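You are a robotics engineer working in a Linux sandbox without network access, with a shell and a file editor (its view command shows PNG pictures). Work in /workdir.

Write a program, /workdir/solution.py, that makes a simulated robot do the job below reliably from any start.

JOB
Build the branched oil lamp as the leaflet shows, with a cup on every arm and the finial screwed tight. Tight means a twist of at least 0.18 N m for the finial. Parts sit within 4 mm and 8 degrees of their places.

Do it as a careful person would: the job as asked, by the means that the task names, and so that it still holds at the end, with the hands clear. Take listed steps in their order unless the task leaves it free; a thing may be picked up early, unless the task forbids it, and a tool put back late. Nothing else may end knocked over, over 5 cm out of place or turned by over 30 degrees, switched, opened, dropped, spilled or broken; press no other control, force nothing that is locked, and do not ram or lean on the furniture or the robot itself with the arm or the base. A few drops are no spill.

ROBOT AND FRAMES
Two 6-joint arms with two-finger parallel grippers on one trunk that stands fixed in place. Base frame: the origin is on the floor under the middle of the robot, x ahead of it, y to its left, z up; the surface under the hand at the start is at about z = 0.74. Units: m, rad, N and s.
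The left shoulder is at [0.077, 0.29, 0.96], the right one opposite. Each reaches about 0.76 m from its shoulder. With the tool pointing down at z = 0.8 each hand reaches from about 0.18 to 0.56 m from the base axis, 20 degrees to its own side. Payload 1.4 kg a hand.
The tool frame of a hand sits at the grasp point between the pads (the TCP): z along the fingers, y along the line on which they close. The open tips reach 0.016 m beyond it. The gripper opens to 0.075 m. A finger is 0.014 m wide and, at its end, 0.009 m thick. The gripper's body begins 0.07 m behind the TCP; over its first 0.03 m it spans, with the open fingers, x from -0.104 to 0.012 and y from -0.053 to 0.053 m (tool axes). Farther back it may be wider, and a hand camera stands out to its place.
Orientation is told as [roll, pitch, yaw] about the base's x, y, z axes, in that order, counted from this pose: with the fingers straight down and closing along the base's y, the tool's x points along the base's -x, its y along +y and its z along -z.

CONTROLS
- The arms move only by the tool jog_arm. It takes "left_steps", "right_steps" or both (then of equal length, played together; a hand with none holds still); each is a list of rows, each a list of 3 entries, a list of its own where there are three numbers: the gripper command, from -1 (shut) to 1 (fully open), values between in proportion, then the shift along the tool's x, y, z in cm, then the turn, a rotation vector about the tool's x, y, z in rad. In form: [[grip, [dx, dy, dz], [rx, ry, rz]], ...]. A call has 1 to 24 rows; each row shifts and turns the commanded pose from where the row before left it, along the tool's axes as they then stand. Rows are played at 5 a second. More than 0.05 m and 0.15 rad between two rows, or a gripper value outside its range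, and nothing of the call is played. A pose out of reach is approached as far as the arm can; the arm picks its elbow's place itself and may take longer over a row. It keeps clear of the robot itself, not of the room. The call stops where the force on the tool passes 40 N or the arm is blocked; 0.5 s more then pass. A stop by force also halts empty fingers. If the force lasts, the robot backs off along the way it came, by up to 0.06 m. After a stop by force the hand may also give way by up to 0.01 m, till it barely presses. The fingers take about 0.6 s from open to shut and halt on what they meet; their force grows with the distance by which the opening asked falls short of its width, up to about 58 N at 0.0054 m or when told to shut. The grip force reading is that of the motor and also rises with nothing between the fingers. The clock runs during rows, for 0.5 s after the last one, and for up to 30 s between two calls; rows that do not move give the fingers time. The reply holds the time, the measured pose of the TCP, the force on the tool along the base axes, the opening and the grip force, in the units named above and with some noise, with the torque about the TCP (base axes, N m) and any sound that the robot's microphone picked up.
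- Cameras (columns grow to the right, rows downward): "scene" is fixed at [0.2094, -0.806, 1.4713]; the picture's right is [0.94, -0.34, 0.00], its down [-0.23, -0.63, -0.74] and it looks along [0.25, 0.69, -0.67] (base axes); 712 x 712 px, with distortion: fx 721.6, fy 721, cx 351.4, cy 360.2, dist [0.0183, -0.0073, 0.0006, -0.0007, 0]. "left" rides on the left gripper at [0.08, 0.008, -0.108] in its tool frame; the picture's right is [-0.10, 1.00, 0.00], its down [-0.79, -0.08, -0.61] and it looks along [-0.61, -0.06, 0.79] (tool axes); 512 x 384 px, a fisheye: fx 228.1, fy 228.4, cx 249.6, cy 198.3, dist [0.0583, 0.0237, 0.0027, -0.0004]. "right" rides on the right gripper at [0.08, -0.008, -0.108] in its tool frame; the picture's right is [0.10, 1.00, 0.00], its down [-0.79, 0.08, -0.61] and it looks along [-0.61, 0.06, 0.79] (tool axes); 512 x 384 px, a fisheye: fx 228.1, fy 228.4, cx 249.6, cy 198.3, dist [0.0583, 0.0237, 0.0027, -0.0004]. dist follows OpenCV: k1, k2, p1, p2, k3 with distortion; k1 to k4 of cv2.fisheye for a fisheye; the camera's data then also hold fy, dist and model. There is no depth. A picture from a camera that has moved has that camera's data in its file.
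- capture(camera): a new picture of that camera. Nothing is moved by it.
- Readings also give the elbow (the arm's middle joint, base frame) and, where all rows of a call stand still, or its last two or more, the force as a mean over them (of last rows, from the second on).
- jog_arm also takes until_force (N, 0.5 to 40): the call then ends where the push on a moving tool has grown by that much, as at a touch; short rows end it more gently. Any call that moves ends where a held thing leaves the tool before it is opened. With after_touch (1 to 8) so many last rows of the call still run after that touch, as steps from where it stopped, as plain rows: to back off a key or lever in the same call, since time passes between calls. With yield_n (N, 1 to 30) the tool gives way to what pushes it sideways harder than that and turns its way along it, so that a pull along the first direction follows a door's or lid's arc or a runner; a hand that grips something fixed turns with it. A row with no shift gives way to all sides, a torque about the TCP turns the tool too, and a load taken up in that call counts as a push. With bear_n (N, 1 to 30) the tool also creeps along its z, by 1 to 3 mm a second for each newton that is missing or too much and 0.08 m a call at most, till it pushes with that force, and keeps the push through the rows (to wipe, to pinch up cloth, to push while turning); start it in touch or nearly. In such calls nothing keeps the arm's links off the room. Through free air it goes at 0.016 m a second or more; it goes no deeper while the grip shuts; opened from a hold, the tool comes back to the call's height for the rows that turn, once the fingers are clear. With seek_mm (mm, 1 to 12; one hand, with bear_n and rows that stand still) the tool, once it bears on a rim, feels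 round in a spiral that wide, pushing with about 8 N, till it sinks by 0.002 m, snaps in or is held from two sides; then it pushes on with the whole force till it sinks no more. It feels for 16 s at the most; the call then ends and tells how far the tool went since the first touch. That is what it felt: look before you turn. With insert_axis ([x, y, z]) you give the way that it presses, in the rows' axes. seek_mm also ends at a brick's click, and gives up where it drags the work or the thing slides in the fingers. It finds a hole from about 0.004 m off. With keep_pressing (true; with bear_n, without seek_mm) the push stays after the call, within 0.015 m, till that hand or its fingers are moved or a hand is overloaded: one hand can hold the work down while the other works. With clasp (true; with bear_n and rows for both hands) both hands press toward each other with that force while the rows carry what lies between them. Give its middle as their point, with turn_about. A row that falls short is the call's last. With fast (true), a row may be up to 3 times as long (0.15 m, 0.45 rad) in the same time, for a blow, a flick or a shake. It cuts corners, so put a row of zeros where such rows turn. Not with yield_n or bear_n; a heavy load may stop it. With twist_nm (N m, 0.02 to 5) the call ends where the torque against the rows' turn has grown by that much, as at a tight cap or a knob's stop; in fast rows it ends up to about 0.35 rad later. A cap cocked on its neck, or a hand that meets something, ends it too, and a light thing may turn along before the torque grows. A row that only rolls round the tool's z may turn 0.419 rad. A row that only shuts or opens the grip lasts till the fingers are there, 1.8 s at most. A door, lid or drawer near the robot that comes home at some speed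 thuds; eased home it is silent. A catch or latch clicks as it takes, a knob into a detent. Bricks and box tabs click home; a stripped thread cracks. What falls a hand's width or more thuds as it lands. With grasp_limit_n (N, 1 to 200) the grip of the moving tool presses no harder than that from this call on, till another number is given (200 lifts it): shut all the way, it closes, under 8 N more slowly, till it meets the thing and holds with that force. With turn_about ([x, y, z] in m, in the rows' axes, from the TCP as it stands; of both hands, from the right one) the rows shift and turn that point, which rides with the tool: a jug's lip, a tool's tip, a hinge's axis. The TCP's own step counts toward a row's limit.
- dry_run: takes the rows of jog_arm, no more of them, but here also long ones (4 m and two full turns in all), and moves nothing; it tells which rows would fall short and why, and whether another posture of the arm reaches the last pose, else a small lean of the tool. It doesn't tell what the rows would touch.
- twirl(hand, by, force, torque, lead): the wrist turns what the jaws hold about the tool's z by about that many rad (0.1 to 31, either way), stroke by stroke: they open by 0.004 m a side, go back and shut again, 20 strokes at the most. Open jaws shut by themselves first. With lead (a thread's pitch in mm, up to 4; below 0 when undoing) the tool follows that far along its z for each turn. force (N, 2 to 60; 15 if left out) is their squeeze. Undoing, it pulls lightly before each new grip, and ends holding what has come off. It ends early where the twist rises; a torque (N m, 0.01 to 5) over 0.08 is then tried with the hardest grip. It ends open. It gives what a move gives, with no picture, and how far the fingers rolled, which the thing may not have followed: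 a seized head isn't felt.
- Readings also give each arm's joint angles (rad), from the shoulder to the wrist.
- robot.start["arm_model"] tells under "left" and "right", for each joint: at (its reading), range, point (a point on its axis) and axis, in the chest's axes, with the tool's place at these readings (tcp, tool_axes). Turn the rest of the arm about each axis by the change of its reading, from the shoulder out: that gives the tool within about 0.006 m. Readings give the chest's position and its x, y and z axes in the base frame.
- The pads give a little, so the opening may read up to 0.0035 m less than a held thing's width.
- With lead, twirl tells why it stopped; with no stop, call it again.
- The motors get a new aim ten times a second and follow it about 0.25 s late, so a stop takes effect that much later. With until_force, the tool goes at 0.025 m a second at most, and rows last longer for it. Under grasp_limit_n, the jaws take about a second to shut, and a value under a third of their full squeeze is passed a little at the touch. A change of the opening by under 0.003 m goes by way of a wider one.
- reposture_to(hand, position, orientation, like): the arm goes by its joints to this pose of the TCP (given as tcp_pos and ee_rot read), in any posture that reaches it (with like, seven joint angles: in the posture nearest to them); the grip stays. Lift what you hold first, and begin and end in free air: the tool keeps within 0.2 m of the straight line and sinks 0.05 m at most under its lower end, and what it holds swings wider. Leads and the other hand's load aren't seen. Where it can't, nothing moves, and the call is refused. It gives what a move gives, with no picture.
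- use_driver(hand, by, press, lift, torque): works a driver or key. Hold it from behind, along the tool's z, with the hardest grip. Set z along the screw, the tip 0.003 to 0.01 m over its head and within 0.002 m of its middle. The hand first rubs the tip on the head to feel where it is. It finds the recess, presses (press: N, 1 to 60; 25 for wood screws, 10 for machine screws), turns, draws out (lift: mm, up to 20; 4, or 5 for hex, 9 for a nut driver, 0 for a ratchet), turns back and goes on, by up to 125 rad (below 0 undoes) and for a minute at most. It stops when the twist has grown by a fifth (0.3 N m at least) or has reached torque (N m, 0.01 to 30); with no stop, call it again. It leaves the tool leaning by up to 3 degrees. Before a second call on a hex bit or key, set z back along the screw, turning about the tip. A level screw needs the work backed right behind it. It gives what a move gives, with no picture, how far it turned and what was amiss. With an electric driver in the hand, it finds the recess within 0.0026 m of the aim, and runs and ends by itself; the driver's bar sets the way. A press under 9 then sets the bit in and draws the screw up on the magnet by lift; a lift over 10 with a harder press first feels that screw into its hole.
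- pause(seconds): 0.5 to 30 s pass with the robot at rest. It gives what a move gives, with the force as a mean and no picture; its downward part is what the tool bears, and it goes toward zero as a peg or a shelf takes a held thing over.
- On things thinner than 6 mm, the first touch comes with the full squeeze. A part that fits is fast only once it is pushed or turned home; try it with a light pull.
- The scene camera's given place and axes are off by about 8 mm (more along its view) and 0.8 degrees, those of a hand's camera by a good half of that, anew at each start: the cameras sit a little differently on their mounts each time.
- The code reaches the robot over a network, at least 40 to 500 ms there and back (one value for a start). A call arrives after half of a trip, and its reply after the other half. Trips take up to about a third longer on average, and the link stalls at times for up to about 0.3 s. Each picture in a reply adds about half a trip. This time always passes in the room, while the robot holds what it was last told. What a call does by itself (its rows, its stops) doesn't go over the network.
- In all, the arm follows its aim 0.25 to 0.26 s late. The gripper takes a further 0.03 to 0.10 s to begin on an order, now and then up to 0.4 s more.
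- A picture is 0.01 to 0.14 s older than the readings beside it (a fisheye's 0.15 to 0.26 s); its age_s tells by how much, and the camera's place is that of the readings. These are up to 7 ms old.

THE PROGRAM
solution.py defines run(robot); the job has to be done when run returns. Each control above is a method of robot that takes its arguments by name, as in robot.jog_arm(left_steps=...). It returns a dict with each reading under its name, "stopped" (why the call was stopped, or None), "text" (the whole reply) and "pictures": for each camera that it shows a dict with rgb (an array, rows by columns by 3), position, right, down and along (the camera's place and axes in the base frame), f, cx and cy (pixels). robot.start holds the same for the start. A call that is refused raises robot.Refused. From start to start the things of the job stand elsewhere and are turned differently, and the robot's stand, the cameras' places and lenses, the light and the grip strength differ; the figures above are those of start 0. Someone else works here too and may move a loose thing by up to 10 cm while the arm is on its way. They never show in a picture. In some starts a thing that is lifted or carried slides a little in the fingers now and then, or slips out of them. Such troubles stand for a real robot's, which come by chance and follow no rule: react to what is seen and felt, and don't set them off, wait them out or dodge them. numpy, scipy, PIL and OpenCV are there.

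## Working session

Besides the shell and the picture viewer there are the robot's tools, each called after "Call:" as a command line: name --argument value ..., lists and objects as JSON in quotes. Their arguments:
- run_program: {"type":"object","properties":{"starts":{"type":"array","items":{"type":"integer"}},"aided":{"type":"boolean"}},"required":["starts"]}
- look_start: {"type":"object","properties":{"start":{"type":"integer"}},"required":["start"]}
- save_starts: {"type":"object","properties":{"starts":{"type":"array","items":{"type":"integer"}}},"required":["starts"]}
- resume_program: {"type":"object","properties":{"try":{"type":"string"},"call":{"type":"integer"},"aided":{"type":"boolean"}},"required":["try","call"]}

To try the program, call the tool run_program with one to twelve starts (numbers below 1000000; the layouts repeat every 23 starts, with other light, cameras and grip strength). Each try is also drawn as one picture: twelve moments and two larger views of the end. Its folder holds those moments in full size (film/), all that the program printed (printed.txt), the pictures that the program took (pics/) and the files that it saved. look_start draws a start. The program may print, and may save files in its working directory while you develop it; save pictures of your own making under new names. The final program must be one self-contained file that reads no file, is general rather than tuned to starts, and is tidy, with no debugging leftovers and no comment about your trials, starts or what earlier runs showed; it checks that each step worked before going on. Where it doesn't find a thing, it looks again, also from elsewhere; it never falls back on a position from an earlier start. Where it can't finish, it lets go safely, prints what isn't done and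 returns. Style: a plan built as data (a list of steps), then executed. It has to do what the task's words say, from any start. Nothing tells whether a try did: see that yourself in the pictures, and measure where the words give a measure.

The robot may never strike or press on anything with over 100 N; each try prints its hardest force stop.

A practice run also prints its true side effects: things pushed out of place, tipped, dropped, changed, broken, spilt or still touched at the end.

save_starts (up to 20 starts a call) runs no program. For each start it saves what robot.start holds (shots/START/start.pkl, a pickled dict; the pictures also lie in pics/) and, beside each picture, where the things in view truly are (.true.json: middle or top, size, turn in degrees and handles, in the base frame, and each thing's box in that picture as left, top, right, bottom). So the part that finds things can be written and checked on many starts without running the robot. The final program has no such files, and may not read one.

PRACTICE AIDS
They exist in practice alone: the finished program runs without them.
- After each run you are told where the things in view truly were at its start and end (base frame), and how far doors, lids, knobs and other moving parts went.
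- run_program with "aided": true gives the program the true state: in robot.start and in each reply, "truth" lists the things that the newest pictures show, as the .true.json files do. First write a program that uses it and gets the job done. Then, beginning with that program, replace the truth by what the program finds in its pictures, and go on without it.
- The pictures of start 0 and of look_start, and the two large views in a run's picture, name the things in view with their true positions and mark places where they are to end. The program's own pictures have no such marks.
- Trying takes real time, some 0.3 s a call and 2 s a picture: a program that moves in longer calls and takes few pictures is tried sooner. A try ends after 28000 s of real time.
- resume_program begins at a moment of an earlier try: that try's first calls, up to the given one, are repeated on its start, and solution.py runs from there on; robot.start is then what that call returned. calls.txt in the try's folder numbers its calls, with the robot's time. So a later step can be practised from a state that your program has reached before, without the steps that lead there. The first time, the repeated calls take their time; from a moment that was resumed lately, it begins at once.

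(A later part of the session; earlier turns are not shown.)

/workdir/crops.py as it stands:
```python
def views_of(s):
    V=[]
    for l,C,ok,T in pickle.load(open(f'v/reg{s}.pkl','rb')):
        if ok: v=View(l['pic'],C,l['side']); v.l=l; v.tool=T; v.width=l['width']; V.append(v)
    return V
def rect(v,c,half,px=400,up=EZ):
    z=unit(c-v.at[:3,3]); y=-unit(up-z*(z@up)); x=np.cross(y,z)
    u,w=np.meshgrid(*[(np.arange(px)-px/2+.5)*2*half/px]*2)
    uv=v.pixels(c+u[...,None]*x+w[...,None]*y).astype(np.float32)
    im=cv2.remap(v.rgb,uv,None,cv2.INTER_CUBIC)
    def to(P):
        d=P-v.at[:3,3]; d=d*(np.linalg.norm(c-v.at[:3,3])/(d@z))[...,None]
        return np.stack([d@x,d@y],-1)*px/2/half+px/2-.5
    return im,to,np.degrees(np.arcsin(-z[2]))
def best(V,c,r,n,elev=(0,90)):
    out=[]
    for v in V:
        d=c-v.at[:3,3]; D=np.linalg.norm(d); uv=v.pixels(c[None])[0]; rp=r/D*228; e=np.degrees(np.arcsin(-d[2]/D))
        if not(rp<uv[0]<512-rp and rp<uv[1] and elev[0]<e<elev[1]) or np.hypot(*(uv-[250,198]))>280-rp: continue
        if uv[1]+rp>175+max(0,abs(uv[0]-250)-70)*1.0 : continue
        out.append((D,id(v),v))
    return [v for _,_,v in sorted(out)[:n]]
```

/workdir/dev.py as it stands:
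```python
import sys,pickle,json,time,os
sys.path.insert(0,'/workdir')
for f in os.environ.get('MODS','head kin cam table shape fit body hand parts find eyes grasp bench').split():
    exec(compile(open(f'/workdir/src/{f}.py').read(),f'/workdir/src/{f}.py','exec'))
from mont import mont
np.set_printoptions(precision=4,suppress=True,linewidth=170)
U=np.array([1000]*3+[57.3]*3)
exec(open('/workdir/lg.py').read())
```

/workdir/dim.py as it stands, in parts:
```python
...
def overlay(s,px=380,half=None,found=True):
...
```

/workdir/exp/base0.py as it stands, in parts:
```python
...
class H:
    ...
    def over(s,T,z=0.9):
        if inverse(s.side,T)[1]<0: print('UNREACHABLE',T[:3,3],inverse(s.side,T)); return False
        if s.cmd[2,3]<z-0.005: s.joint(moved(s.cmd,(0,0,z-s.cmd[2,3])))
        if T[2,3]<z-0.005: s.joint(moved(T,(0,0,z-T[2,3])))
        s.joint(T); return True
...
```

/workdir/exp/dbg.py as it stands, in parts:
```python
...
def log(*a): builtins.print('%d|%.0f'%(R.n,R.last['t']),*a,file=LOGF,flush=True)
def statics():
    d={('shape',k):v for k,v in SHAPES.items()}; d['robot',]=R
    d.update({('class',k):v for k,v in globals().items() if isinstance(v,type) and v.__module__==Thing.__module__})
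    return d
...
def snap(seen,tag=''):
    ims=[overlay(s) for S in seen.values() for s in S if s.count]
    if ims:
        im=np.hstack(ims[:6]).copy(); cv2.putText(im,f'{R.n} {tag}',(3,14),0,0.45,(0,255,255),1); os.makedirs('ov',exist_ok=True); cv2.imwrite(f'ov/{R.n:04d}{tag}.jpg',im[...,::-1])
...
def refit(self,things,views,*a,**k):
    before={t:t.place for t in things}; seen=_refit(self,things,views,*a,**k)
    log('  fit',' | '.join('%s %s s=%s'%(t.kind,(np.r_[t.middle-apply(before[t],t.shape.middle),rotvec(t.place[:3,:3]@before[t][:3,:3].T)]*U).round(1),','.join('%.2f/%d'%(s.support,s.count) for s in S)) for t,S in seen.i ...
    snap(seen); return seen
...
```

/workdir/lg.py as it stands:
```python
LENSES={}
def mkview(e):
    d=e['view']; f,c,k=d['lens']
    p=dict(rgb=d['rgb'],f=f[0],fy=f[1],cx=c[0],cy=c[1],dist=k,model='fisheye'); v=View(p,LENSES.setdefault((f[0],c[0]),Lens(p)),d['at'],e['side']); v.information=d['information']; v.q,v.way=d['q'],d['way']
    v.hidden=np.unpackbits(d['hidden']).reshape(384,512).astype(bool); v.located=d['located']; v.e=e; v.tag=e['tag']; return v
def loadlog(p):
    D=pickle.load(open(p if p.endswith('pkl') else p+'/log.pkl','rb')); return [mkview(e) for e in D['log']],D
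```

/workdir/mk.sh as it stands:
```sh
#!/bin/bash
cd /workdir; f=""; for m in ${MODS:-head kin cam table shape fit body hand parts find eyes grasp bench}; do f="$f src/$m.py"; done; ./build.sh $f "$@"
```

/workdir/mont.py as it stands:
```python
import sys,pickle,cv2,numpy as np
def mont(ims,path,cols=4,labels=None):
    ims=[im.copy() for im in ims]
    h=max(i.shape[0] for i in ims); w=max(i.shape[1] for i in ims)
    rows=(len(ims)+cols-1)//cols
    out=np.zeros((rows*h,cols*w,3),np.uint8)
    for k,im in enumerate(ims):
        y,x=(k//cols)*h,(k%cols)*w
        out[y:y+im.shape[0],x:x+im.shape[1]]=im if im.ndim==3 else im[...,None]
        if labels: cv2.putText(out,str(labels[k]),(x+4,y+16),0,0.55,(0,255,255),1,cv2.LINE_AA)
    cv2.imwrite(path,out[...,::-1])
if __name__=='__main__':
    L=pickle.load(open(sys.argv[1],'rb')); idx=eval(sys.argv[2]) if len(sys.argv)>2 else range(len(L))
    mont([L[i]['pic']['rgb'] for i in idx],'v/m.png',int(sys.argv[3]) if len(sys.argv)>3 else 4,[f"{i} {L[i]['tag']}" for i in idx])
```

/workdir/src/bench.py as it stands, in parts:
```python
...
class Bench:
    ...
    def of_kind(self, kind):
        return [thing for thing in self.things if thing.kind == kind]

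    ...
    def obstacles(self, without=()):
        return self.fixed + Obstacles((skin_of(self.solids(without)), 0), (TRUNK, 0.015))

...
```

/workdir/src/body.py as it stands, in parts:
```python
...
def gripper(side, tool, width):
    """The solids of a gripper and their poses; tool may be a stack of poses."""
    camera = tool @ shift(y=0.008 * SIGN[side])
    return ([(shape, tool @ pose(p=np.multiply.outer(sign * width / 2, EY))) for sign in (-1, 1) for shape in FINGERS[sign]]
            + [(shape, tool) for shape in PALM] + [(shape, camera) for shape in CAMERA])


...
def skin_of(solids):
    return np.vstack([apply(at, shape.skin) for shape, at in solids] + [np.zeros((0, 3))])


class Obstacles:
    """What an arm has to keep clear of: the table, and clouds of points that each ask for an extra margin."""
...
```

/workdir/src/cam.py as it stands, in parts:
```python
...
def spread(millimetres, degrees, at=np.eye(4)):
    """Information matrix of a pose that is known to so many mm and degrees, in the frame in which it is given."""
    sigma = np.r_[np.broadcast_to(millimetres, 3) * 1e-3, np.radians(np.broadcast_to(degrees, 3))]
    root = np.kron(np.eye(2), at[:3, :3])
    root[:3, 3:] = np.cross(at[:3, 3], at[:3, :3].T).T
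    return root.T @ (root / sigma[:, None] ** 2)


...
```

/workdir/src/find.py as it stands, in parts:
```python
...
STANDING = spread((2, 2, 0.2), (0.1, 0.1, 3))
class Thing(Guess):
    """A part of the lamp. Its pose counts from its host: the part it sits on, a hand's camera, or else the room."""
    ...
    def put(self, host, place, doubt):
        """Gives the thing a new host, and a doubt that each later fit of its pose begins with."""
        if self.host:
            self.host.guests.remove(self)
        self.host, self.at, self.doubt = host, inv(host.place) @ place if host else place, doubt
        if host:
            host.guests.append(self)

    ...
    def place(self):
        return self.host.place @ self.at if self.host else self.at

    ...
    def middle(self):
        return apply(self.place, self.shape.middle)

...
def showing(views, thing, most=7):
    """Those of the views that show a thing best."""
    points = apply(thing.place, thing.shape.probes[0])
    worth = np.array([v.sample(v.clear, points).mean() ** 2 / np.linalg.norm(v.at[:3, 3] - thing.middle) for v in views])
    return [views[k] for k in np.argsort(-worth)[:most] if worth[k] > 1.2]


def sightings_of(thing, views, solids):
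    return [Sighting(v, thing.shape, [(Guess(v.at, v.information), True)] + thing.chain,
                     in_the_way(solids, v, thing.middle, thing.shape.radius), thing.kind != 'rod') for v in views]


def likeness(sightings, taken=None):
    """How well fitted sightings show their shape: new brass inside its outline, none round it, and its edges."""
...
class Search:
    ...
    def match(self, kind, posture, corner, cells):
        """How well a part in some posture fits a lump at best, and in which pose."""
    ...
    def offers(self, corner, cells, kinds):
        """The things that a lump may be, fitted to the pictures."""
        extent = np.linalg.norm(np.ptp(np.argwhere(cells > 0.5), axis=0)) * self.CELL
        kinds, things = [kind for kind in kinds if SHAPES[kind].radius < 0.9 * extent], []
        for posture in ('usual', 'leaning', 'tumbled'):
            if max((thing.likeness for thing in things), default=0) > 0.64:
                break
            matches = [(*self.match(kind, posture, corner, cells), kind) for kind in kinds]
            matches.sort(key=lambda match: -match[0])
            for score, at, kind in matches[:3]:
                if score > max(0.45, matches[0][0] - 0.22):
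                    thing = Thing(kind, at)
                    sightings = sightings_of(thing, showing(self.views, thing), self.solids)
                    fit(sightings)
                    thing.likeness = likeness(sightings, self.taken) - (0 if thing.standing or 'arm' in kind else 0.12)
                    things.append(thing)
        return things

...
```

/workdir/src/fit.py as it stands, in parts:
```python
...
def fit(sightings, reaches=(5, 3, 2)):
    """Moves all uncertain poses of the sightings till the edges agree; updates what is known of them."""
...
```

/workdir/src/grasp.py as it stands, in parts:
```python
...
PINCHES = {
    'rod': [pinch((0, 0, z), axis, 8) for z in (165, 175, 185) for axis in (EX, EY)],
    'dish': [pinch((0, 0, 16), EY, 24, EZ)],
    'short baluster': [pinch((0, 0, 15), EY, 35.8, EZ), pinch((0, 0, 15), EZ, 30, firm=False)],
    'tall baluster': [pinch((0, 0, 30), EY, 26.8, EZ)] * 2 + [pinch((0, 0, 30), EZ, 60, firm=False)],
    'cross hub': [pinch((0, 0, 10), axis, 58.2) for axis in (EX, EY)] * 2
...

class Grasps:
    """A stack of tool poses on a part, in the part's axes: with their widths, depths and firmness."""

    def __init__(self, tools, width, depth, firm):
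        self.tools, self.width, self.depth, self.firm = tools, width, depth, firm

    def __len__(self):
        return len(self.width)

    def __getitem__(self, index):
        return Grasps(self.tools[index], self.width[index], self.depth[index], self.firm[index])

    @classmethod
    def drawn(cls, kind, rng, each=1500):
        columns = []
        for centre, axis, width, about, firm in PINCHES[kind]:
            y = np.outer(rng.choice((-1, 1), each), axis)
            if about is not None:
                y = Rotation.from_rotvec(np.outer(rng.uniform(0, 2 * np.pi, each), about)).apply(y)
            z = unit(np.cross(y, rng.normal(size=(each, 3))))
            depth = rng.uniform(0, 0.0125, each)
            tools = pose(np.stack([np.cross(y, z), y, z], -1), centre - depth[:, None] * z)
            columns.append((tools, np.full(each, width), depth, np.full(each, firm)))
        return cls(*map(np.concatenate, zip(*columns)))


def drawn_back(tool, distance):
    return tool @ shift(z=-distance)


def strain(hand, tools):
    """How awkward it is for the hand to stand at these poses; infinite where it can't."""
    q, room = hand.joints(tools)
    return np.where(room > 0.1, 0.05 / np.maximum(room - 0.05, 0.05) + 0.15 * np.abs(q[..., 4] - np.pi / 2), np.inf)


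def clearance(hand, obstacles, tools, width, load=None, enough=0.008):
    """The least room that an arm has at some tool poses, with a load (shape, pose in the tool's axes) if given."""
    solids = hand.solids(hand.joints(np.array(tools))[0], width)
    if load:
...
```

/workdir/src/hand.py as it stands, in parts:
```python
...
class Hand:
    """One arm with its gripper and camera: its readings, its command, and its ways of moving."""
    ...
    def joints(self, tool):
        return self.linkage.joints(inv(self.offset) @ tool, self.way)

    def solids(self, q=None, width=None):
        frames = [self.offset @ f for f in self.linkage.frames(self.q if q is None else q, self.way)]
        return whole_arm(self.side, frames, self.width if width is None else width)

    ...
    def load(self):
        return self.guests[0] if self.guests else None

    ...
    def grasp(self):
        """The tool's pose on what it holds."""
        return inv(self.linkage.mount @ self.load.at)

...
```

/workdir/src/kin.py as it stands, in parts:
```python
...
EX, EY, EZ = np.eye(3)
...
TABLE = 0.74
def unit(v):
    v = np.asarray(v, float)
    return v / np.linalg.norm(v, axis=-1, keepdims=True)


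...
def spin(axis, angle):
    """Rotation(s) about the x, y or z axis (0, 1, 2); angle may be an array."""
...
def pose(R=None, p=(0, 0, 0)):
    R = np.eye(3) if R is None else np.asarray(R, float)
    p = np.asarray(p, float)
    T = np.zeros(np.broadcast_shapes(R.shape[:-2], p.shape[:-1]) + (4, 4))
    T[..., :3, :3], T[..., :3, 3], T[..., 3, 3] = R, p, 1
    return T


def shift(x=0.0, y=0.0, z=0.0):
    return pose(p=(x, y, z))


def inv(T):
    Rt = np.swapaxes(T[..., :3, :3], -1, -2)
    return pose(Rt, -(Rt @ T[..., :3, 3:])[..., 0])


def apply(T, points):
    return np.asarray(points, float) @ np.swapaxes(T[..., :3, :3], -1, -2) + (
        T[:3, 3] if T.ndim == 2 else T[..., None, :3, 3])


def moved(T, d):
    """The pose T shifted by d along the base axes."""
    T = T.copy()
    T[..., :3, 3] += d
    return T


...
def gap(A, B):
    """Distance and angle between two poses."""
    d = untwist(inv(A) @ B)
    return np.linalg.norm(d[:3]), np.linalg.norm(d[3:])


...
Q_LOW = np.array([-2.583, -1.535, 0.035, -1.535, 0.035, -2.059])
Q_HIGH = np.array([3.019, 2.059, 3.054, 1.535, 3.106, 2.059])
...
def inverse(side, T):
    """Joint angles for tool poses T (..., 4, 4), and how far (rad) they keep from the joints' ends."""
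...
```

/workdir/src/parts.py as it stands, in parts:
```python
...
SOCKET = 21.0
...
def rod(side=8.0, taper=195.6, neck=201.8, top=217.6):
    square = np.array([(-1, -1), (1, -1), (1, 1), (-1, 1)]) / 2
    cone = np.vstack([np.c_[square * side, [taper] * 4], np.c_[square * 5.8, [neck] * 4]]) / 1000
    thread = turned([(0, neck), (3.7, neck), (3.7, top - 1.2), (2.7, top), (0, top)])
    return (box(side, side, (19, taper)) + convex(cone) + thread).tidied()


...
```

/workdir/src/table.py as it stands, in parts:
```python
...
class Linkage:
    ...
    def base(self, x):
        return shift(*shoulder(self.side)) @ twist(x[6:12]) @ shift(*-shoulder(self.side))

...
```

Call:
run_program --starts '[26]' --aided true

```text
start 26: the program ran to its end; ended at 135 s after 63 calls; force stops 0; side effects: none; picture: runs/010_start26/film.png
truly, at the start (base frame, m): lamp foot middle [0.395, -0.114, 0.849], turned 152.0 degrees; drip dish middle [0.586, -0.287, 0.751], turned 76.0 degrees; short baluster middle [0.583, -0.167, 0.755], turned 65.0 degrees; cross hub middle [0.485, -0.563, 0.749], turned 38.0 degrees; long lamp arm middle [0.349, 0.231, 0.747], turned 101.0 degrees; oil cup middle [0.536, -0.017, 0.754], turned -11.0 degrees; long lamp arm middle [0.418, 0.295, 0.769], turned 96.0 degrees; oil cup middle [0.383, 0.072, 0.754], turned 163.0 degrees; long lamp arm middle [0.628, 0.147, 0.747], turned 64.0 degrees; oil cup middle [0.655, -0.086, 0.754], turned 14.0 degrees; long lamp arm middle [0.659, 0.008, 0.748], turned 55.0 degrees; oil cup middle [0.473, 0.062, 0.754], turned -150.0 degrees; tall baluster middle [0.347, -0.424, 0.77], turned -124.0 degrees; straight hub middle [0.617, -0.458, 0.749], turned 96.0 degrees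; short lamp arm middle [0.353, 0.414, 0.747], turned -115.0 degrees; oil cup middle [0.654, 0.329, 0.754], turned 111.0 degrees
truly, at the end (base frame, m): lamp foot middle [0.395, -0.114, 0.849], turned 152.0 degrees; drip dish middle [0.586, -0.287, 0.751], turned 76.0 degrees; short baluster middle [0.583, -0.167, 0.755], turned 65.0 degrees; cross hub middle [0.485, -0.563, 0.749], turned 38.0 degrees; long lamp arm middle [0.349, 0.231, 0.747], turned 101.0 degrees; oil cup middle [0.536, -0.017, 0.754], turned -11.0 degrees; long lamp arm middle [0.418, 0.295, 0.769], turned 96.0 degrees; oil cup middle [0.383, 0.072, 0.754], turned 163.0 degrees; long lamp arm middle [0.628, 0.147, 0.747], turned 64.0 degrees; oil cup middle [0.655, -0.086, 0.754], turned 14.0 degrees; long lamp arm middle [0.659, 0.008, 0.748], turned 55.0 degrees; oil cup middle [0.473, 0.062, 0.754], turned -150.0 degrees; tall baluster middle [0.347, -0.424, 0.77], turned -124.0 degrees; straight hub middle [0.617, -0.458, 0.749], turned 96.0 degrees; short lamp arm middle [0.353, 0.414, 0.747], turned -115.0 degrees; oil cup middle [0.654, 0.329, 0.754], turned 111.0 degrees
```

```bash
cd /workdir; cut -c1-200 runs/010_start26/log.txt; ls -la runs/010_start26 runs/010_start26/ov | head -40; cat > ov.py <<'E'
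import sys,glob,cv2,numpy as np
d=sys.argv[1]; d=glob.glob(f'runs/{d}*')[0]
fs=[f for p in sys.argv[2:] for f in sorted(glob.glob(f'{d}/ov/{p}.jpg'))]
ims=[cv2.imread(f) for f in fs]; W=1536; rows=[];cur=[]
for im in ims:
    if sum(i.shape[1] for i in cur)+im.shape[1]>W: rows.append(cur);cur=[]
    cur.append(im)
rows.append(cur); w=max(sum(i.shape[1] for i in r) for r in rows)
cv2.imwrite('v/m.png',np.vstack([np.pad(np.hstack(r),((0,0),(0,w-sum(i.shape[1] for i in r)),(0,0))) for r in rows]))
E
python3 ov.py 010 '*y60' '*y15'
```

```text
51|74 checkpoint boot real 103 wait 46 cpu 58
51|74 straight hub [ 0.6  -0.47  0.75] 0.95 tilt 0
51|74 cup [0.38 0.06 0.75] 0.90 tilt 0
51|74 cup [ 0.65 -0.11  0.75] 0.88 tilt 0
51|74 bowl [ 0.46 -0.46  0.76] 0.87 tilt 0
51|74 cup [0.66 0.31 0.75] 0.86 tilt 0
51|74 tall baluster [ 0.33 -0.43  0.77] 0.82 tilt 0
51|74 short arm [0.37 0.4  0.75] 0.75 tilt 80
51|74 foot [ 0.39 -0.13  0.74] 0.50 tilt 2
51|74 cross hub [ 0.46 -0.57  0.75] 0.91 tilt 0
51|74 finial [ 0.52 -0.1   0.76] 0.81 tilt 0
51|74 long arm [ 0.66 -0.01  0.75] 0.79 tilt 85
51|74 long arm [0.35 0.22 0.75] 0.72 tilt 80
51|74 long arm [0.43 0.28 0.77] 0.70 tilt 3
51|74 short baluster [ 0.57 -0.18  0.75] 0.90 tilt 0
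51|74 cup [ 0.53 -0.03  0.75] 0.87 tilt 0
51|74 cup [0.47 0.05 0.75] 0.89 tilt 0
51|74 cup [0.55 0.13 0.75] 0.82 tilt 0
51|74 dish [ 0.57 -0.3   0.75] 0.63 tilt 0
51|74 long arm [0.63 0.13 0.75] 0.77 tilt 78
51|74 short arm [0.53 0.21 0.75] 0.67 tilt 84
51|74 rod [ 0.39 -0.13  0.85] 0.00 tilt 2
53|111 left 100 True [-0.06  0.94  0.33] 0.12889782108912837
56|118 left 160 True [-0.89  0.15  0.44] 0.11211259934178715
59|128 right -100 True [-0.15 -0.9   0.4 ] 0.11457769487387051
61|131 right -160 True [-0.84 -0.38  0.38] 0.11120370261669309
63|135 checkpoint rod real 128 wait 69 cpu 60
63|135   fit rod [0.2 0.5 0.7 0.5 0.1 0.3] s=0.07/269,0.40/208,0.22/151,0.27/207 | foot [0.1 1.6 0.8 0.5 0.  0.3] s=0.23/67,0.91/65,0.00/0,0.97/31 loc [1, 1, 1, 1]
63|135 0 66.22662488968689
63|135   fit rod [0.5 0.4 0.6 0.5 0.2 7.7] s=0.18/197,0.36/204,0.22/135,0.38/210 | foot [0.2 1.7 0.7 0.5 0.2 7.7] s=0.19/68,0.99/65,0.00/0,0.94/31 loc [1, 1, 1, 1]
63|135 15 88.63467411109676
63|135   fit rod [ 0.4  0.4  0.7  0.7  0.2 -3.5] s=0.20/197,0.38/209,0.23/138,0.36/211 | foot [ 0.   1.5  0.8  0.7  0.2 -3.5] s=0.25/70,0.98/63,0.00/0,1.00/31 loc [1, 1, 1, 1]
63|135 30 2.368472942941537
63|135   fit rod [  0.3   0.5   0.7   0.9   0.1 -11.5] s=0.16/197,0.29/262,0.24/176,0.36/161 | foot [  0.1   1.5   0.8   0.9   0.1 -11.5] s=0.22/68,1.00/63,0.00/0,0.97/32 loc [1, 1, 1, 1]
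63|135 45 9.43744353044957
63|135   fit rod [-0.1  0.6  0.7  0.4  0.   7.1] s=0.10/267,0.15/279,0.22/175,0.37/201 | foot [-0.1  1.7  0.7  0.4  0.   7.1] s=0.29/68,1.00/63,0.00/0,0.94/31 loc [1, 1, 1, 1]
63|135 60 43.004244391973145
63|135   fit rod [0.1 0.4 0.7 0.5 0.1 3.4] s=0.08/269,0.18/277,0.21/177,0.42/208 | foot [-0.1  1.5  0.8  0.5  0.1  3.4] s=0.27/67,1.00/63,0.00/0,0.94/31 loc [1, 1, 1, 1]
63|135 75 54.358098205833144
63|135 end real 130 wait 69 cpu 62
runs/010_start26:
total 15948
drwxr-xr-x  5 agent agent    4096 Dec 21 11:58 .
drwxr-xr-x 34 agent agent    4096 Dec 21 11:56 ..
-rw-r--r--  1 agent agent    1132 Jan  1  1970 calls.txt
-rw-r--r--  1 agent agent 7068921 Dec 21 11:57 ck_boot.pkl
-rw-r--r--  1 agent agent 7886190 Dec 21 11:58 ck_rod.pkl
drwxr-xr-x  2 agent agent    4096 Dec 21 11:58 film
-rw-r--r--  1 agent agent 1246290 Jan  1  1970 film.png
-rw-r--r--  1 agent agent    2515 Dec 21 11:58 log.txt
drwxr-xr-x  2 agent agent    4096 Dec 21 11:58 ov
drwxr-xr-x  2 agent agent    4096 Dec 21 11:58 pics
-rw-r--r--  1 agent agent       0 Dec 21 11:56 printed.txt
-rw-r--r--  1 agent agent   90396 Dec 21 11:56 solution.py

runs/010_start26/ov:
total 776
drwxr-xr-x 2 agent agent   4096 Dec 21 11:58 .
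drwxr-xr-x 5 agent agent   4096 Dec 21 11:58 ..
-rw-r--r-- 1 agent agent 110782 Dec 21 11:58 0063.jpg
-rw-r--r-- 1 agent agent 110004 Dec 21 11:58 0063y0.jpg
-rw-r--r-- 1 agent agent 108978 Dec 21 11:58 0063y15.jpg
-rw-r--r-- 1 agent agent 109209 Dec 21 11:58 0063y30.jpg
-rw-r--r-- 1 agent agent 109229 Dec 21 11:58 0063y45.jpg
-rw-r--r-- 1 agent agent 110700 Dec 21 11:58 0063y60.jpg
-rw-r--r-- 1 agent agent 111082 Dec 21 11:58 0063y75.jpg
```

View /workdir/v/m.png

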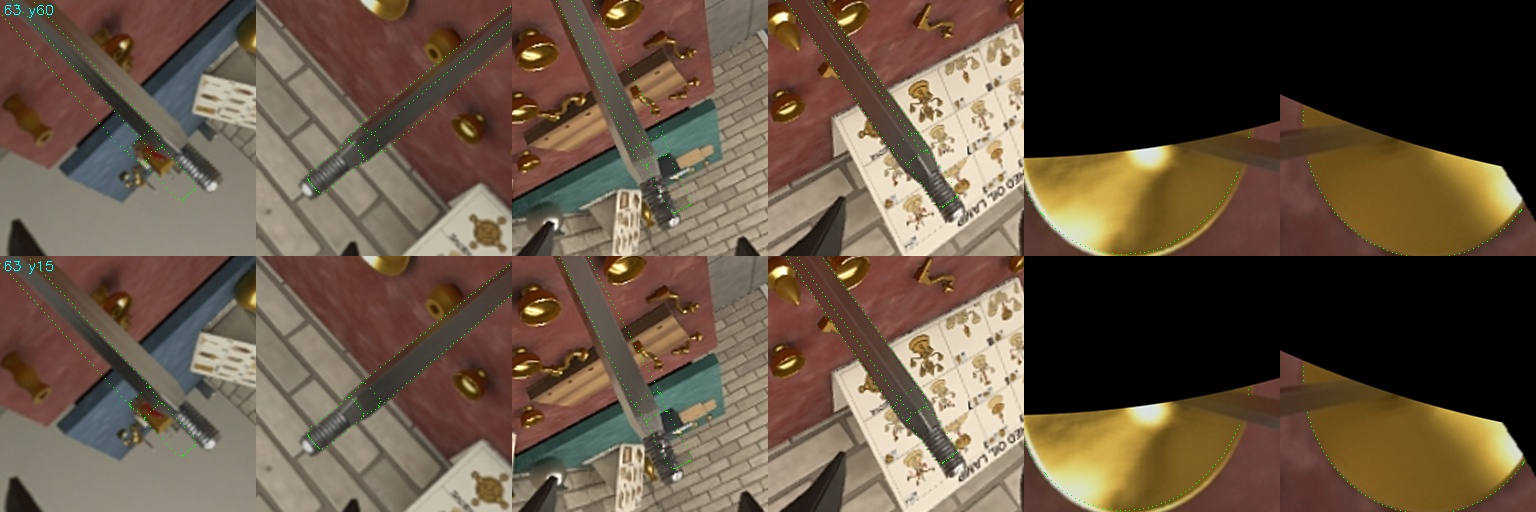

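```bash
cd /workdir; cat > t4.py <<'E'
exec(open('dim.py').read())
ims=[]
for n in (26,23,24):
    V,D=loadlog(f'ds/{n}.pkl'); F=[Thing(e[0],e[1]) for e in pickle.load(open(f'ds/{n}_found.pkl','rb'))]
    foot=[f for f in F if f.kind=='foot'][0]; print(foot.at[:3,2:].T, foot.standing)
    foot=Thing('foot',pose(None,np.r_[foot.at[:2,3],TABLE]))
    S=sightings_of(foot,showing(V,foot),[f.solid for f in F if f.kind!='foot']); fit(S); print(likeness(S),[round(s.support,2) for s in S],foot.at[:3,3])
    ims+=[overlay(s,380) for s in S[:4]]
mont(ims,'v/m.png',4)
E
OMP_NUM_THREADS=1 python3 t4.py
```

```text
[[-0.      0.      1.    ]
 [ 0.3924 -0.1286  0.74  ]] True
0.7729801710168204 [np.float64(0.83), np.float64(0.95), np.float64(0.71), np.float64(0.94), np.float64(0.97), np.float64(0.9), np.float64(0.97)] [ 0.3923 -0.1284  0.74  ]
[[ 0.     -0.      1.    ]
 [ 0.4885 -0.0389  0.74  ]] True
0.6997239483138543 [np.float64(0.73), np.float64(0.86), np.float64(0.89), np.float64(0.94), np.float64(0.98), np.float64(0.97), np.float64(0.76)] [ 0.4886 -0.0387  0.7401]
[[ 0.     -0.      1.    ]
 [ 0.4362 -0.1376  0.74  ]] True
0.7216054252464598 [np.float64(0.82), np.float64(0.84), np.float64(0.82), np.float64(0.98), np.float64(0.86), np.float64(0.97), np.float64(0.97)] [ 0.436  -0.1376  0.74  ]
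```

View /workdir/v/m.png

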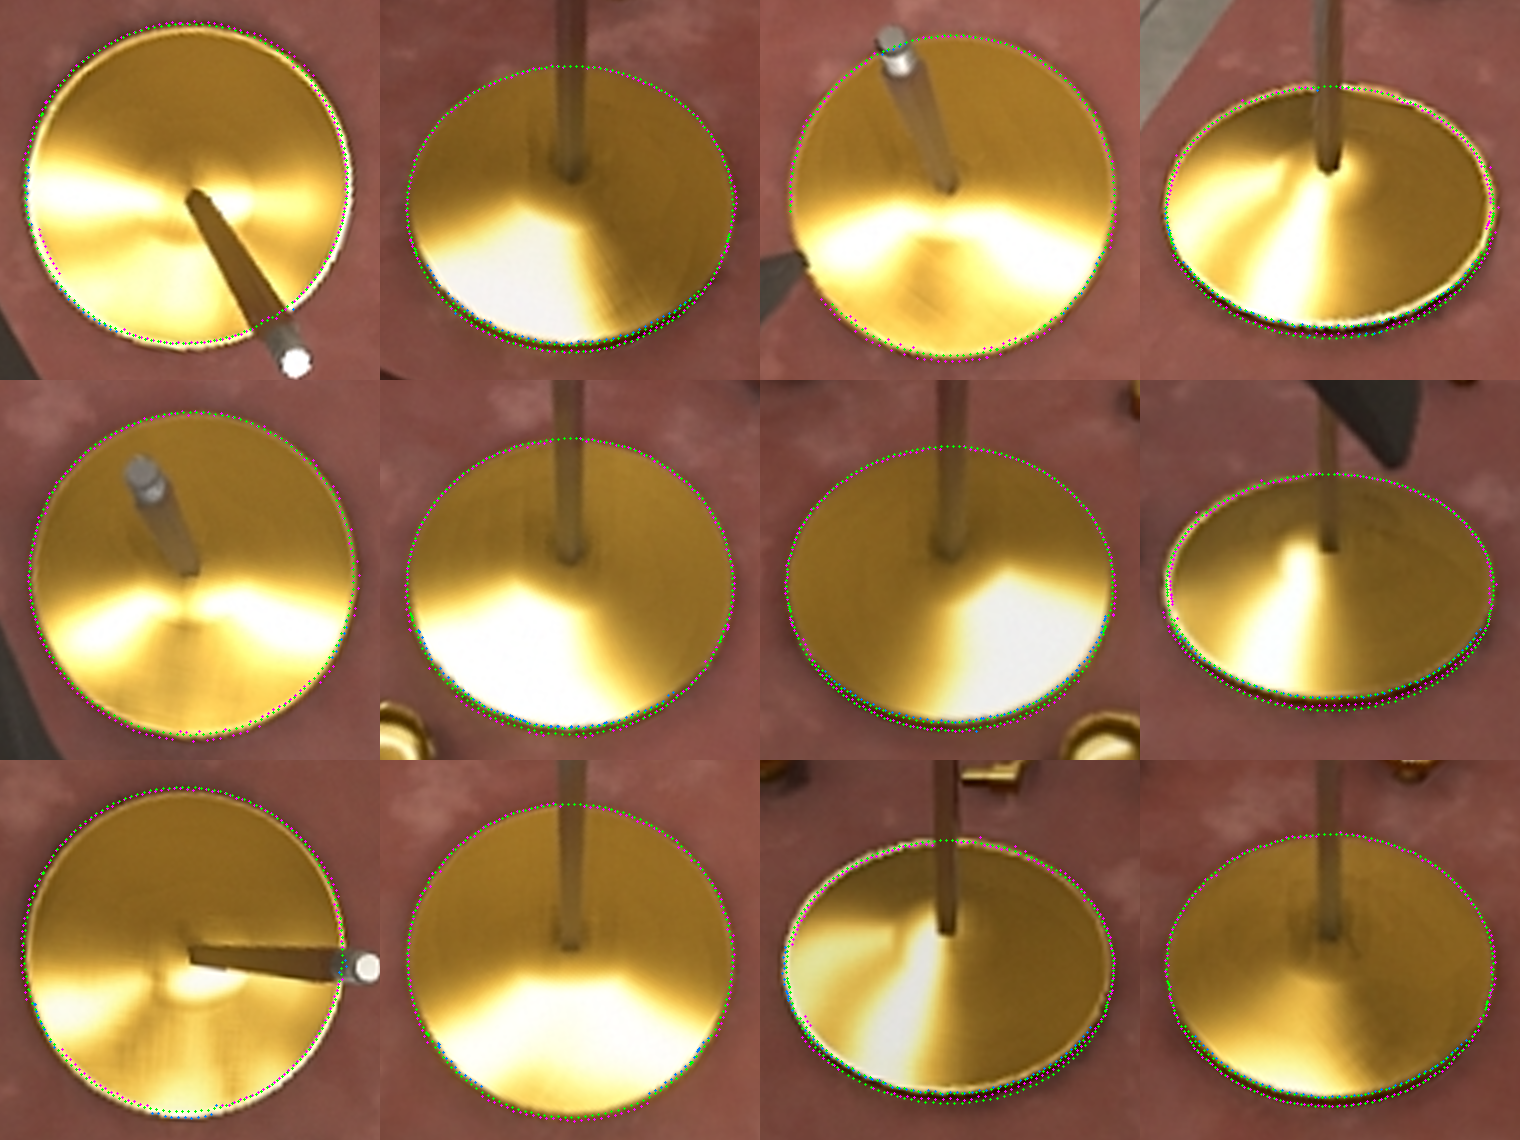

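```bash
cd /workdir; python3 - <<'E'
def sub(f,a,b):
    s=open(f).read(); assert s.count(a)==1,(f,a,s.count(a)); open(f,'w').write(s.replace(a,b))
sub('src/find.py','''            matches = [(*self.match(kind, posture, corner, cells), kind) for kind in kinds]
''','''            matches = [(*self.match(kind, posture, corner, cells), kind) for kind in kinds if kind != 'foot' or posture == 'usual']
''')
sub('src/find.py','''                    fit(sightings)
''','''                    fit(sightings, (12, 8, 5, 3, 2) if kind in ('foot', 'dish') else (5, 3, 2))
''')
E
cat > ck.py <<'E'
exec(open('/workdir/dev.py').read())
import glob
_cwd=os.getcwd(); os.makedirs('/workdir/runs/tmp',exist_ok=True); os.chdir('/workdir/runs/tmp')
exec(open('/workdir/exp/dbg.py').read()); LOGF=sys.stdout
class _R: n=0; last={'t':0}; wait=0
R=_R()
def load(run,name):
    d=statics()
    class Un(pickle.Unpickler):
        def persistent_load(s,k): return d[k]
    import gzip
    R.n,obj=Un(gzip.open(glob.glob(f'/workdir/runs/{run}*/ck_{name}.pkl')[0],'rb')).load(); return obj
E
cat > t5.py <<'E'
exec(open('ck.py').read())
bench,views=load('010','rod'); rod=bench.of_kind('rod')[0]; foot=rod.host
at=pose(None,np.r_[foot.at[:2,3],TABLE]); foot.doubt=STANDING; foot.at=at; bench.refit([foot],views,(10,5,3)); at=foot.at
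foot.doubt=spread((2,2,.2),(.1,.1,10)); cams=[(v.at,v.information) for v in views]
for yaw in range(0,90,15):
    for v,c in zip(views,cams): v.at,v.information=c
    foot.at=at@pose(spin(2,np.radians(yaw))); rod.at=np.eye(4)
    seen=bench.refit([rod],views); snap(seen,'y%d'%yaw); log(yaw,np.degrees(np.arctan2(rod.place[1,0],rod.place[0,0]))%90)
E
OMP_NUM_THREADS=1 python3 t5.py; python3 ov.py tmp '*y60' '*y15'
```

```text
63|0   fit foot [-2.   0.9  0.2  0.   0.  -0.1] s=0.94/71,1.00/63,0.00/0,1.00/30 loc [1, 1, 1, 1]
63|0   fit rod [-0.3  0.3 -0.   0.2  0.   4.9] s=0.25/205,0.43/224,0.63/162,0.34/211 loc [1, 1, 1, 1]
63|0 0 4.762667149188354
63|0   fit rod [ -0.2   0.3  -0.    0.1   0.  -10.3] s=0.26/204,0.44/229,0.61/165,0.34/211 loc [1, 1, 1, 1]
63|0 15 4.572035022556076
63|0   fit rod [ 0.8  0.1 -0.2  0.1 -0.  31.7] s=0.51/269,0.45/257,0.79/173,0.59/211 loc [1, 1, 1, 1]
63|0 30 61.56597083071122
63|0   fit rod [ 0.8  0.1 -0.2  0.1 -0.  16.8] s=0.51/269,0.46/257,0.79/173,0.60/211 loc [1, 1, 1, 1]
63|0 45 61.66000316214945
63|0   fit rod [ 0.8  0.1 -0.2  0.1  0.   1.9] s=0.51/269,0.46/256,0.79/172,0.61/211 loc [1, 1, 1, 1]
63|0 60 61.72264630858209
63|0   fit rod [  0.8   0.1  -0.2   0.1   0.  -13. ] s=0.51/269,0.46/255,0.79/171,0.61/211 loc [1, 1, 1, 1]
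63|0 75 61.83767481178926
```

View /workdir/v/m.png

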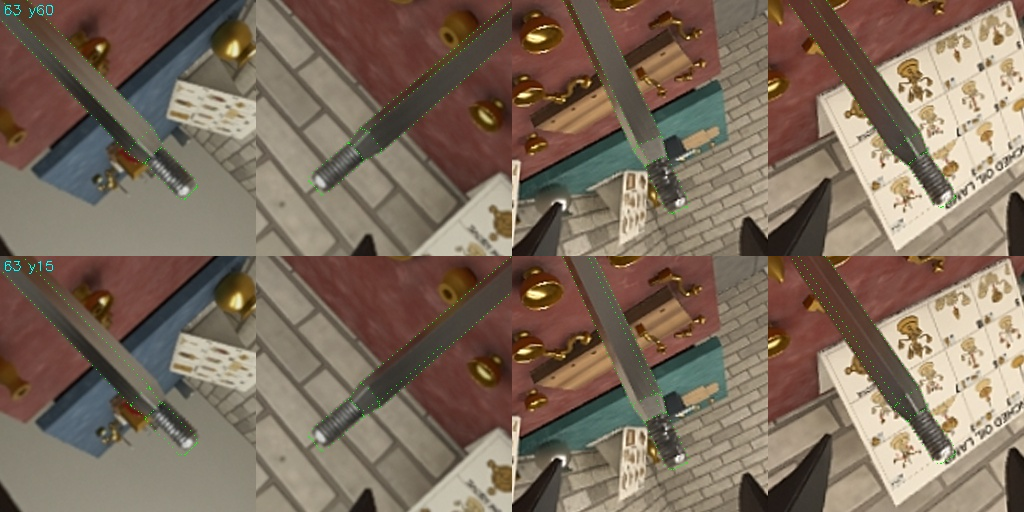

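```bash
cd /workdir; python3 - <<'E'
s=open('src/grasp.py').read()
s=s[:s.index('class Grasps:')]+'''class Grasps:
    """A stack of tool poses on a part, in the part's axes, each with its width, its depth and a cost."""

    def __init__(self, tools, width, depth, cost):
        self.tools, self.width, self.depth, self.cost = tools, width, depth, cost

    def __len__(self):
        return len(self.width)

    def __getitem__(self, index):
        return Grasps(self.tools[index], self.width[index], self.depth[index], self.cost[index])

    @classmethod
    def drawn(cls, kind, rng, firm, count=40000):
        """Grasps at random on the firm pinches of a part, or on all of them."""
        pinches, columns = [p for p in PINCHES[kind] if p[4] or not firm], []
        n = count // len(pinches)
        for centre, axis, width, about, _ in pinches:
            y = np.outer(rng.choice((-1, 1), n), axis)
            if about is not None:
                y = Rotation.from_rotvec(np.outer(rng.uniform(0, 2 * np.pi, n), about)).apply(y)
            z = unit(np.cross(y, rng.normal(size=(n, 3)) - 0.7 * firm * np.cross(y, EZ)))
            depth = rng.uniform(-0.004, 0.0125, n)
            if kind == 'finial' and firm:
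                z = np.tile(-EZ, (n, 1))
            tools = pose(np.stack([np.cross(y, z), y, z], -1), centre - depth[:, None] * z)
            cost = 2500 * (depth - 0.003) ** 2 + 0.6 * firm * np.arccos(np.clip(-z[:, 2], -1, 1)) ** 2
            columns.append((tools, np.full(n, width), depth, cost))
        return cls(*map(np.concatenate, zip(*columns)))

    @classmethod
    def held(cls, hand, count=1):
        """The grasp that a hand has now, so many times over."""
        return cls(hand.grasp[None], np.array([hand.width + 0.001]), np.zeros(1), np.zeros(1))[np.zeros(count, int)]


def drawn_back(tool, distance):
    return tool @ shift(z=-distance)
'''
open('src/grasp.py','w').write(s)
E
cat > src/plan.py <<'E'


# ---------------------------------------------------------------- where the parts belong

ROD_TOP = 0.218
HEIGHTS = {'dish': 0.02, 'short baluster': 0.042, 'cross hub': 0.072, 'tall baluster': 0.09,
           'straight hub': 0.15, 'bowl': 0.168, 'finial': 0.205}
HUBS = {'long arm': ('cross hub', 4), 'short arm': ('straight hub', 2)}
REACH = {'long arm': 0.085, 'short arm': 0.0486}


def turns(n):
    return pose(spin(2, np.arange(n) * 2 * np.pi / n))


def lead(kind):
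    """How far above its seat a part first meets its host."""
    return ROD_TOP - HEIGHTS[kind] if kind in HEIGHTS else 0.0157 if kind in HUBS else 0.0075


def free_seats(bench, kind):
    """The hosts that have room for a part, and the poses that it may take on them."""
    lamp = bench.of_kind('foot')[0].family
    if kind in HEIGHTS:
        return [(lamp[1], shift(z=HEIGHTS[kind]) @ turn) for turn in turns(4 if 'hub' in kind else 72)]
    if kind in HUBS:
        hub = next(thing for thing in lamp if thing.kind == HUBS[kind][0])
        seats = turns(HUBS[kind][1]) @ shift(x=SOCKET / 1000, z=0.018)
        return [(hub, seat) for seat in seats if all(gap(seat, arm.at)[0] > 0.012 for arm in hub.guests)]
    return [(arm, shift(x=REACH[arm.kind], z=0.0245) @ turn) for arm in lamp if arm.kind in HUBS and not arm.guests
            for turn in turns(72)]


# ---------------------------------------------------------------- choosing grasps

SPARE, SLACK = 0.018, 0.008         # how much wider than a part the fingers open to take it, and to let it go
STANDOFF, HOVER = 0.06, 0.025       # how far before a grasp, and over a host, the careful moves begin


class Stop:
    """Tool poses, one for each candidate of a plan, where a hand has to stand clear of obstacles.

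    Obstacles without a table are given in a part's axes, and only the gripper counts against them."""
    LEAST, ENOUGH = 0.002, 0.008

    def __init__(self, hand, tools, width, obstacles):
        self.hand, self.tools, self.width, self.obstacles = hand, tools, np.minimum(width, Hand.OPEN), obstacles

    def strain(self, index):
        """How awkward the poses are for the arm; infinite where it can't stand."""
        if not self.obstacles.table:
            return 0.0
        q, room = self.hand.rough_joints(self.tools[index])
        return np.where(room > 0.08, 0.03 / np.maximum(room - 0.04, 0.04) + 0.1 * np.abs(q[:, 4] - np.pi / 2), np.inf)

    def room(self, index):
        hand, tools, width = self.hand, self.tools[index], self.width[index]
        solids = hand.solids(hand.joints(tools)[0], width) if self.obstacles.table else gripper(hand.side, tools, width)
        return self.obstacles.room(solids, self.ENOUGH, self.LEAST)


def sift(cost, stops, wanted=10, patience=1500):
    """The candidates that pass all stops, the best first, and their costs."""
    index = np.arange(len(cost))
    for stop in stops:
        cost = cost + stop.strain(index) / np.sqrt(len(stops))
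        index, cost = index[np.isfinite(cost)], cost[np.isfinite(cost)]
    ranks = np.argsort(cost)
    ranks = ranks[np.unique((np.linspace(0, 1, patience) ** 3 * len(ranks) + np.arange(patience)).astype(int).clip(0, len(ranks) - 1))] \
        if len(ranks) else ranks
    room = np.zeros(len(index))
    for first in range(0, len(ranks), 60):
        batch = ranks[first:first + 60]
        room[batch] = Stop.ENOUGH
        for stop in stops:
            batch = batch[room[batch] > Stop.LEAST]
            if len(batch):
                room[batch] = np.minimum(room[batch], stop.room(index[batch]))
        if (room > Stop.LEAST).sum() >= 3 * wanted or (room > 0.005).sum() >= wanted:
            break
    cost = cost + 0.0025 / np.maximum(room, 1e-6)
    passed = np.nonzero(room > Stop.LEAST)[0]
    passed = passed[np.argsort(cost[passed])]
    return index[passed], cost[passed]


def fitting(hand, thing, grasps):
    """The stop that tells whether the fingers close on a part where they are meant to."""
    skin = apply(inv(thing.place), skin_of([member.solid for member in thing.family]))
    return Stop(hand, grasps.tools, grasps.width + 0.016, Obstacles((skin, -0.002), table=False))


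def taking(hand, places, grasps, obstacles):
    """The stops of a hand that takes a part from some place, or leaves it there."""
    tools, wide = places @ grasps.tools, grasps.width + SPARE
    return [Stop(hand, drawn_back(tools, back), wide, obstacles) for back in (0, STANDOFF, 0.025)] + [
        Stop(hand, moved(tools, 0.04 * EZ), grasps.width, obstacles)]


def mounting(hand, kind, places, drop, grasps, obstacles):
    """The stops of a hand that lowers a part to within some drop of its seat, lets go and backs off."""
    low = moved(places, np.outer(drop, EZ)) @ grasps.tools
    high = moved(places, (lead(kind) + HOVER) * EZ) @ grasps.tools
    return [Stop(hand, low, grasps.width + SLACK, obstacles), Stop(hand, high, grasps.width, obstacles),
            Stop(hand, (low + high) / 2, grasps.width, obstacles)] + [
        Stop(hand, drawn_back(low, back), grasps.width + SLACK, obstacles) for back in (0.02, 0.045)]


class Mount:
    """How a part gets mounted: by which hand and grasp, on which seat of which host, and let go how far above it."""

    def __init__(self, hand, grasp, host, seat, drop, cost):
        self.hand, self.grasp, self.host, self.seat, self.drop, self.cost = hand, grasp, host, seat, drop, cost


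def plan_mounts(bench, hand, thing, grasps, stops=(), wanted=10):
    """Ways to mount a part with some of these grasps, which also pass some more stops; the best first."""
    seats, rng, n = free_seats(bench, thing.kind), bench.rng, len(grasps)
    which = rng.integers(0, len(seats), n)
    places = np.array([host.place @ seat for host, seat in seats])[which]
    drop = np.maximum(rng.uniform(-0.5, 1, n), 0) * max(0.115 - HEIGHTS.get(thing.kind, 1) - 0.03, 0.0)
    stops = mounting(hand, thing.kind, places, drop, grasps, bench.obstacles([thing])) + list(stops)
    index, cost = sift(grasps.cost + 15 * drop, stops, wanted)
    return [Mount(hand, grasps[k], *seats[which[k]], drop[k], c) for k, c in zip(index, cost)]


def plan_direct(bench, hand, thing):
    """Ways for one hand to pick a part up and mount it."""
    grasps = Grasps.drawn(thing.kind, bench.rng, firm=True)
    stops = taking(hand, thing.place, grasps, bench.obstacles([thing]))
    return plan_mounts(bench, hand, thing, grasps, stops + [fitting(hand, thing, grasps)])
E
python3 - <<'E'
def sub(f,a,b):
    s=open(f).read(); assert s.count(a)==1,(f,a,s.count(a)); open(f,'w').write(s.replace(a,b))
sub('/workdir/src/hand.py','''    def solids(self, q=None''','''    def rough_joints(self, tool):
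        """Joint angles without the small bends, and their room: quick for many poses."""
        q, room = inverse(self.side, inv(self.offset @ self.linkage.base(self.linkage.numbers)) @ tool)
        q = q - self.linkage.numbers[:6]
        return q, np.minimum(room + 0.03, np.minimum(q - Q_LOW, Q_HIGH - q).min(-1))

    def solids(self, q=None''')
E
sed -i 's/grasp bench}/grasp bench plan}/' mk.sh; sed -i "s/grasp bench')/grasp bench plan')/" dev.py
cat > t5.py <<'E'
exec(open('ck.py').read())
bench,views=load('010','rod'); rod=bench.of_kind('rod')[0]; foot=rod.host
foot.at=pose(spin(2,np.radians(61.7)),np.r_[foot.at[:2,3],TABLE])
def desc(m): 
    T=m.host.place@m.seat@m.grasp.tools
    return 'cost %.2f drop %.0f tilt %.0f xz %.2f depth %.0f w %.0f'%(m.cost,m.drop*1e3,np.degrees(np.arccos(-T[2,2])),T[2,0],m.grasp.depth*1e3,m.grasp.width*1e3)
for kind in ['dish','short baluster','cross hub']+['long arm']*4+['cup']*4+['tall baluster','straight hub']+['short arm']*2+['cup']*2+['bowl','finial']:
    loose=[t for t in bench.of_kind(kind) if not t.host]; done=None
    for t in loose:
        for h in bench.hands:
            t0=time.time(); M=plan_direct(bench,h,t); print(kind,t.middle[:2],h.side,len(M),desc(M[0]) if M else '','%.1fs'%(time.time()-t0))
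            if M: done=(t,M[0])
        if done: break
    if not done: host,seat=free_seats(bench,kind)[0]; t=loose[0]
    else: t,host,seat=done[0],done[1].host,done[1].seat
    t.put(host,host.place@seat,t.doubt)
E
OMP_NUM_THREADS=1 python3 t5.py 2>&1 | awk '{ if ($0 !~ / 0  0\.[0-9]s/) print }'
```

```text
cup [0.38 0.06] left 22 cost 0.52 drop 0 tilt 22 xz -0.38 depth 2 w 41 0.2s
cup [0.47 0.05] left 5 cost 1.21 drop 0 tilt 41 xz -0.66 depth 6 w 41 0.4s
tall baluster [ 0.33 -0.43] right 32 cost 1.07 drop 0 tilt 20 xz 0.34 depth 7 w 27 0.6s
straight hub [ 0.6  -0.47] right 0  1.1s
cup [0.55 0.13] left 1 cost 1.89 drop 0 tilt 48 xz -0.74 depth 12 w 41 0.5s
bowl [ 0.46 -0.46] right 38 cost 0.96 drop 0 tilt 36 xz -0.59 depth 3 w 53 0.4s
```

```bash
cd /workdir; cat > t6.py <<'E'
exec(open('ck.py').read())
bench,views=load('010','rod'); rod=bench.of_kind('rod')[0]; foot=rod.host
foot.at=pose(spin(2,np.radians(61.7)),np.r_[foot.at[:2,3],TABLE])
_s=sift
def sift(cost,stops,*a,**k):
    idx=np.arange(len(cost)); o=[]
    for s in stops:
        idx=idx[np.isfinite(s.strain(idx)+np.zeros(len(idx)))]; o.append(len(idx))
    idx=idx[np.random.permutation(len(idx))[:1000]]; p=[]
    for s in stops:
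        if len(idx): idx=idx[s.room(idx)>0.002]
        p.append(len(idx))
    print(o,p); return _s(cost,stops,*a,**k)
h=bench.hands[1]
for kind in ['dish','short baluster','cross hub']:
    t=bench.of_kind(kind)[0]; print(kind,len(plan_direct(bench,h,t)))
    M=plan_mounts(bench,h,t,Grasps.drawn(kind,bench.rng,True),wanted=300)
    for m in M[::max(len(M)//6,1)]:
        T=m.host.place@m.seat@m.grasp.tools
        print('   cost %.2f drop %.0f tilt %.0f xz %.2f depth %.0f'%(m.cost,m.drop*1e3,np.degrees(np.arccos(-T[2,2])),T[2,0],m.grasp.depth*1e3),np.degrees(h.joints(T)[0]).round())
E
OMP_NUM_THREADS=1 python3 t6.py
```

```text
[3768, 2299, 2299, 2276, 2219, 939, 855, 855, 854, 854] [93, 93, 93, 91, 84, 0, 0, 0, 0, 0]
dish 0
[3682, 2192, 2192, 2168, 2118] [113, 113, 108, 104, 90]
   cost 1.59 drop 0 tilt 57 xz -0.84 depth 11 [ 46.  25. 145. -37. 132.  37.]
   cost 1.96 drop 23 tilt 65 xz -0.90 depth 8 [ 19.  33. 158. -78.  64. -13.]
   cost 2.13 drop 21 tilt 66 xz -0.91 depth 8 [ 23.  36. 160. -85.  73.  -8.]
   cost 2.27 drop 65 tilt 56 xz -0.83 depth 9 [ 47.  26. 139. -24. 136.  47.]
   cost 2.45 drop 63 tilt 63 xz -0.89 depth 9 [ 18.  31. 157. -71.  59. -17.]
   cost 2.57 drop 52 tilt 72 xz -0.95 depth -2 [ 52.  37. 136. -33. 156.  53.]
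   cost 3.13 drop 64 tilt 73 xz -0.96 depth -1 [  6.  40. 125.  -2.  16. -77.]
[3700, 2254, 2254, 2241, 2190, 821, 762, 762, 757, 757] [134, 134, 132, 131, 119, 1, 1, 1, 1, 1]
short baluster 0
[3637, 2194, 2194, 2183, 2127] [150, 149, 143, 136, 121]
   cost 1.41 drop 0 tilt 62 xz -0.89 depth 2 [ 10.  25. 140. -26.  34. -49.]
   cost 1.65 drop 15 tilt 63 xz -0.89 depth 7 [ 40.  23. 157. -64. 116.  15.]
   cost 1.86 drop 40 tilt 59 xz -0.86 depth 5 [ 15.  21. 150. -45.  51. -28.]
   cost 2.00 drop 41 tilt 54 xz -0.81 depth 11 [ 11.  24. 129.   1.  37. -64.]
   cost 2.15 drop 12 tilt 66 xz -0.91 depth 5 [ 41.  27. 158. -73. 117.  14.]
   cost 2.31 drop 2 tilt 68 xz -0.93 depth 10 [ 52.  27. 143. -37. 149.  44.]
[3779, 3034, 3034, 2978, 2961, 1294, 1157, 1157, 1157, 1157] [233, 233, 233, 233, 225, 0, 0, 0, 0, 0]
cross hub 0
[3714, 3012, 3012, 2968, 2951] [276, 276, 276, 276, 259]
   cost 1.35 drop 0 tilt 63 xz -0.89 depth 3 [ 14.  16. 149. -42.  47. -29.]
   cost 1.52 drop 4 tilt 65 xz -0.91 depth -1 [ 14.  19. 151. -48.  45. -27.]
   cost 1.61 drop 0 tilt 53 xz 0.80 depth 2 [  56.   34.  128.    4.  141. -102.]
   cost 1.70 drop 4 tilt 67 xz -0.92 depth 11 [ 11.  18. 153. -50.  43. -28.]
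   cost 1.87 drop 10 tilt 66 xz -0.92 depth 12 [ 53.  24. 130.  -0. 153.  66.]
   cost 2.09 drop 0 tilt 57 xz -0.84 depth 7 [ 15.  13. 146. -30.  50. -32.]
   cost 3.07 drop 0 tilt 78 xz -0.98 depth 5 [  9.  33. 157. -84.  36. -17.]
```

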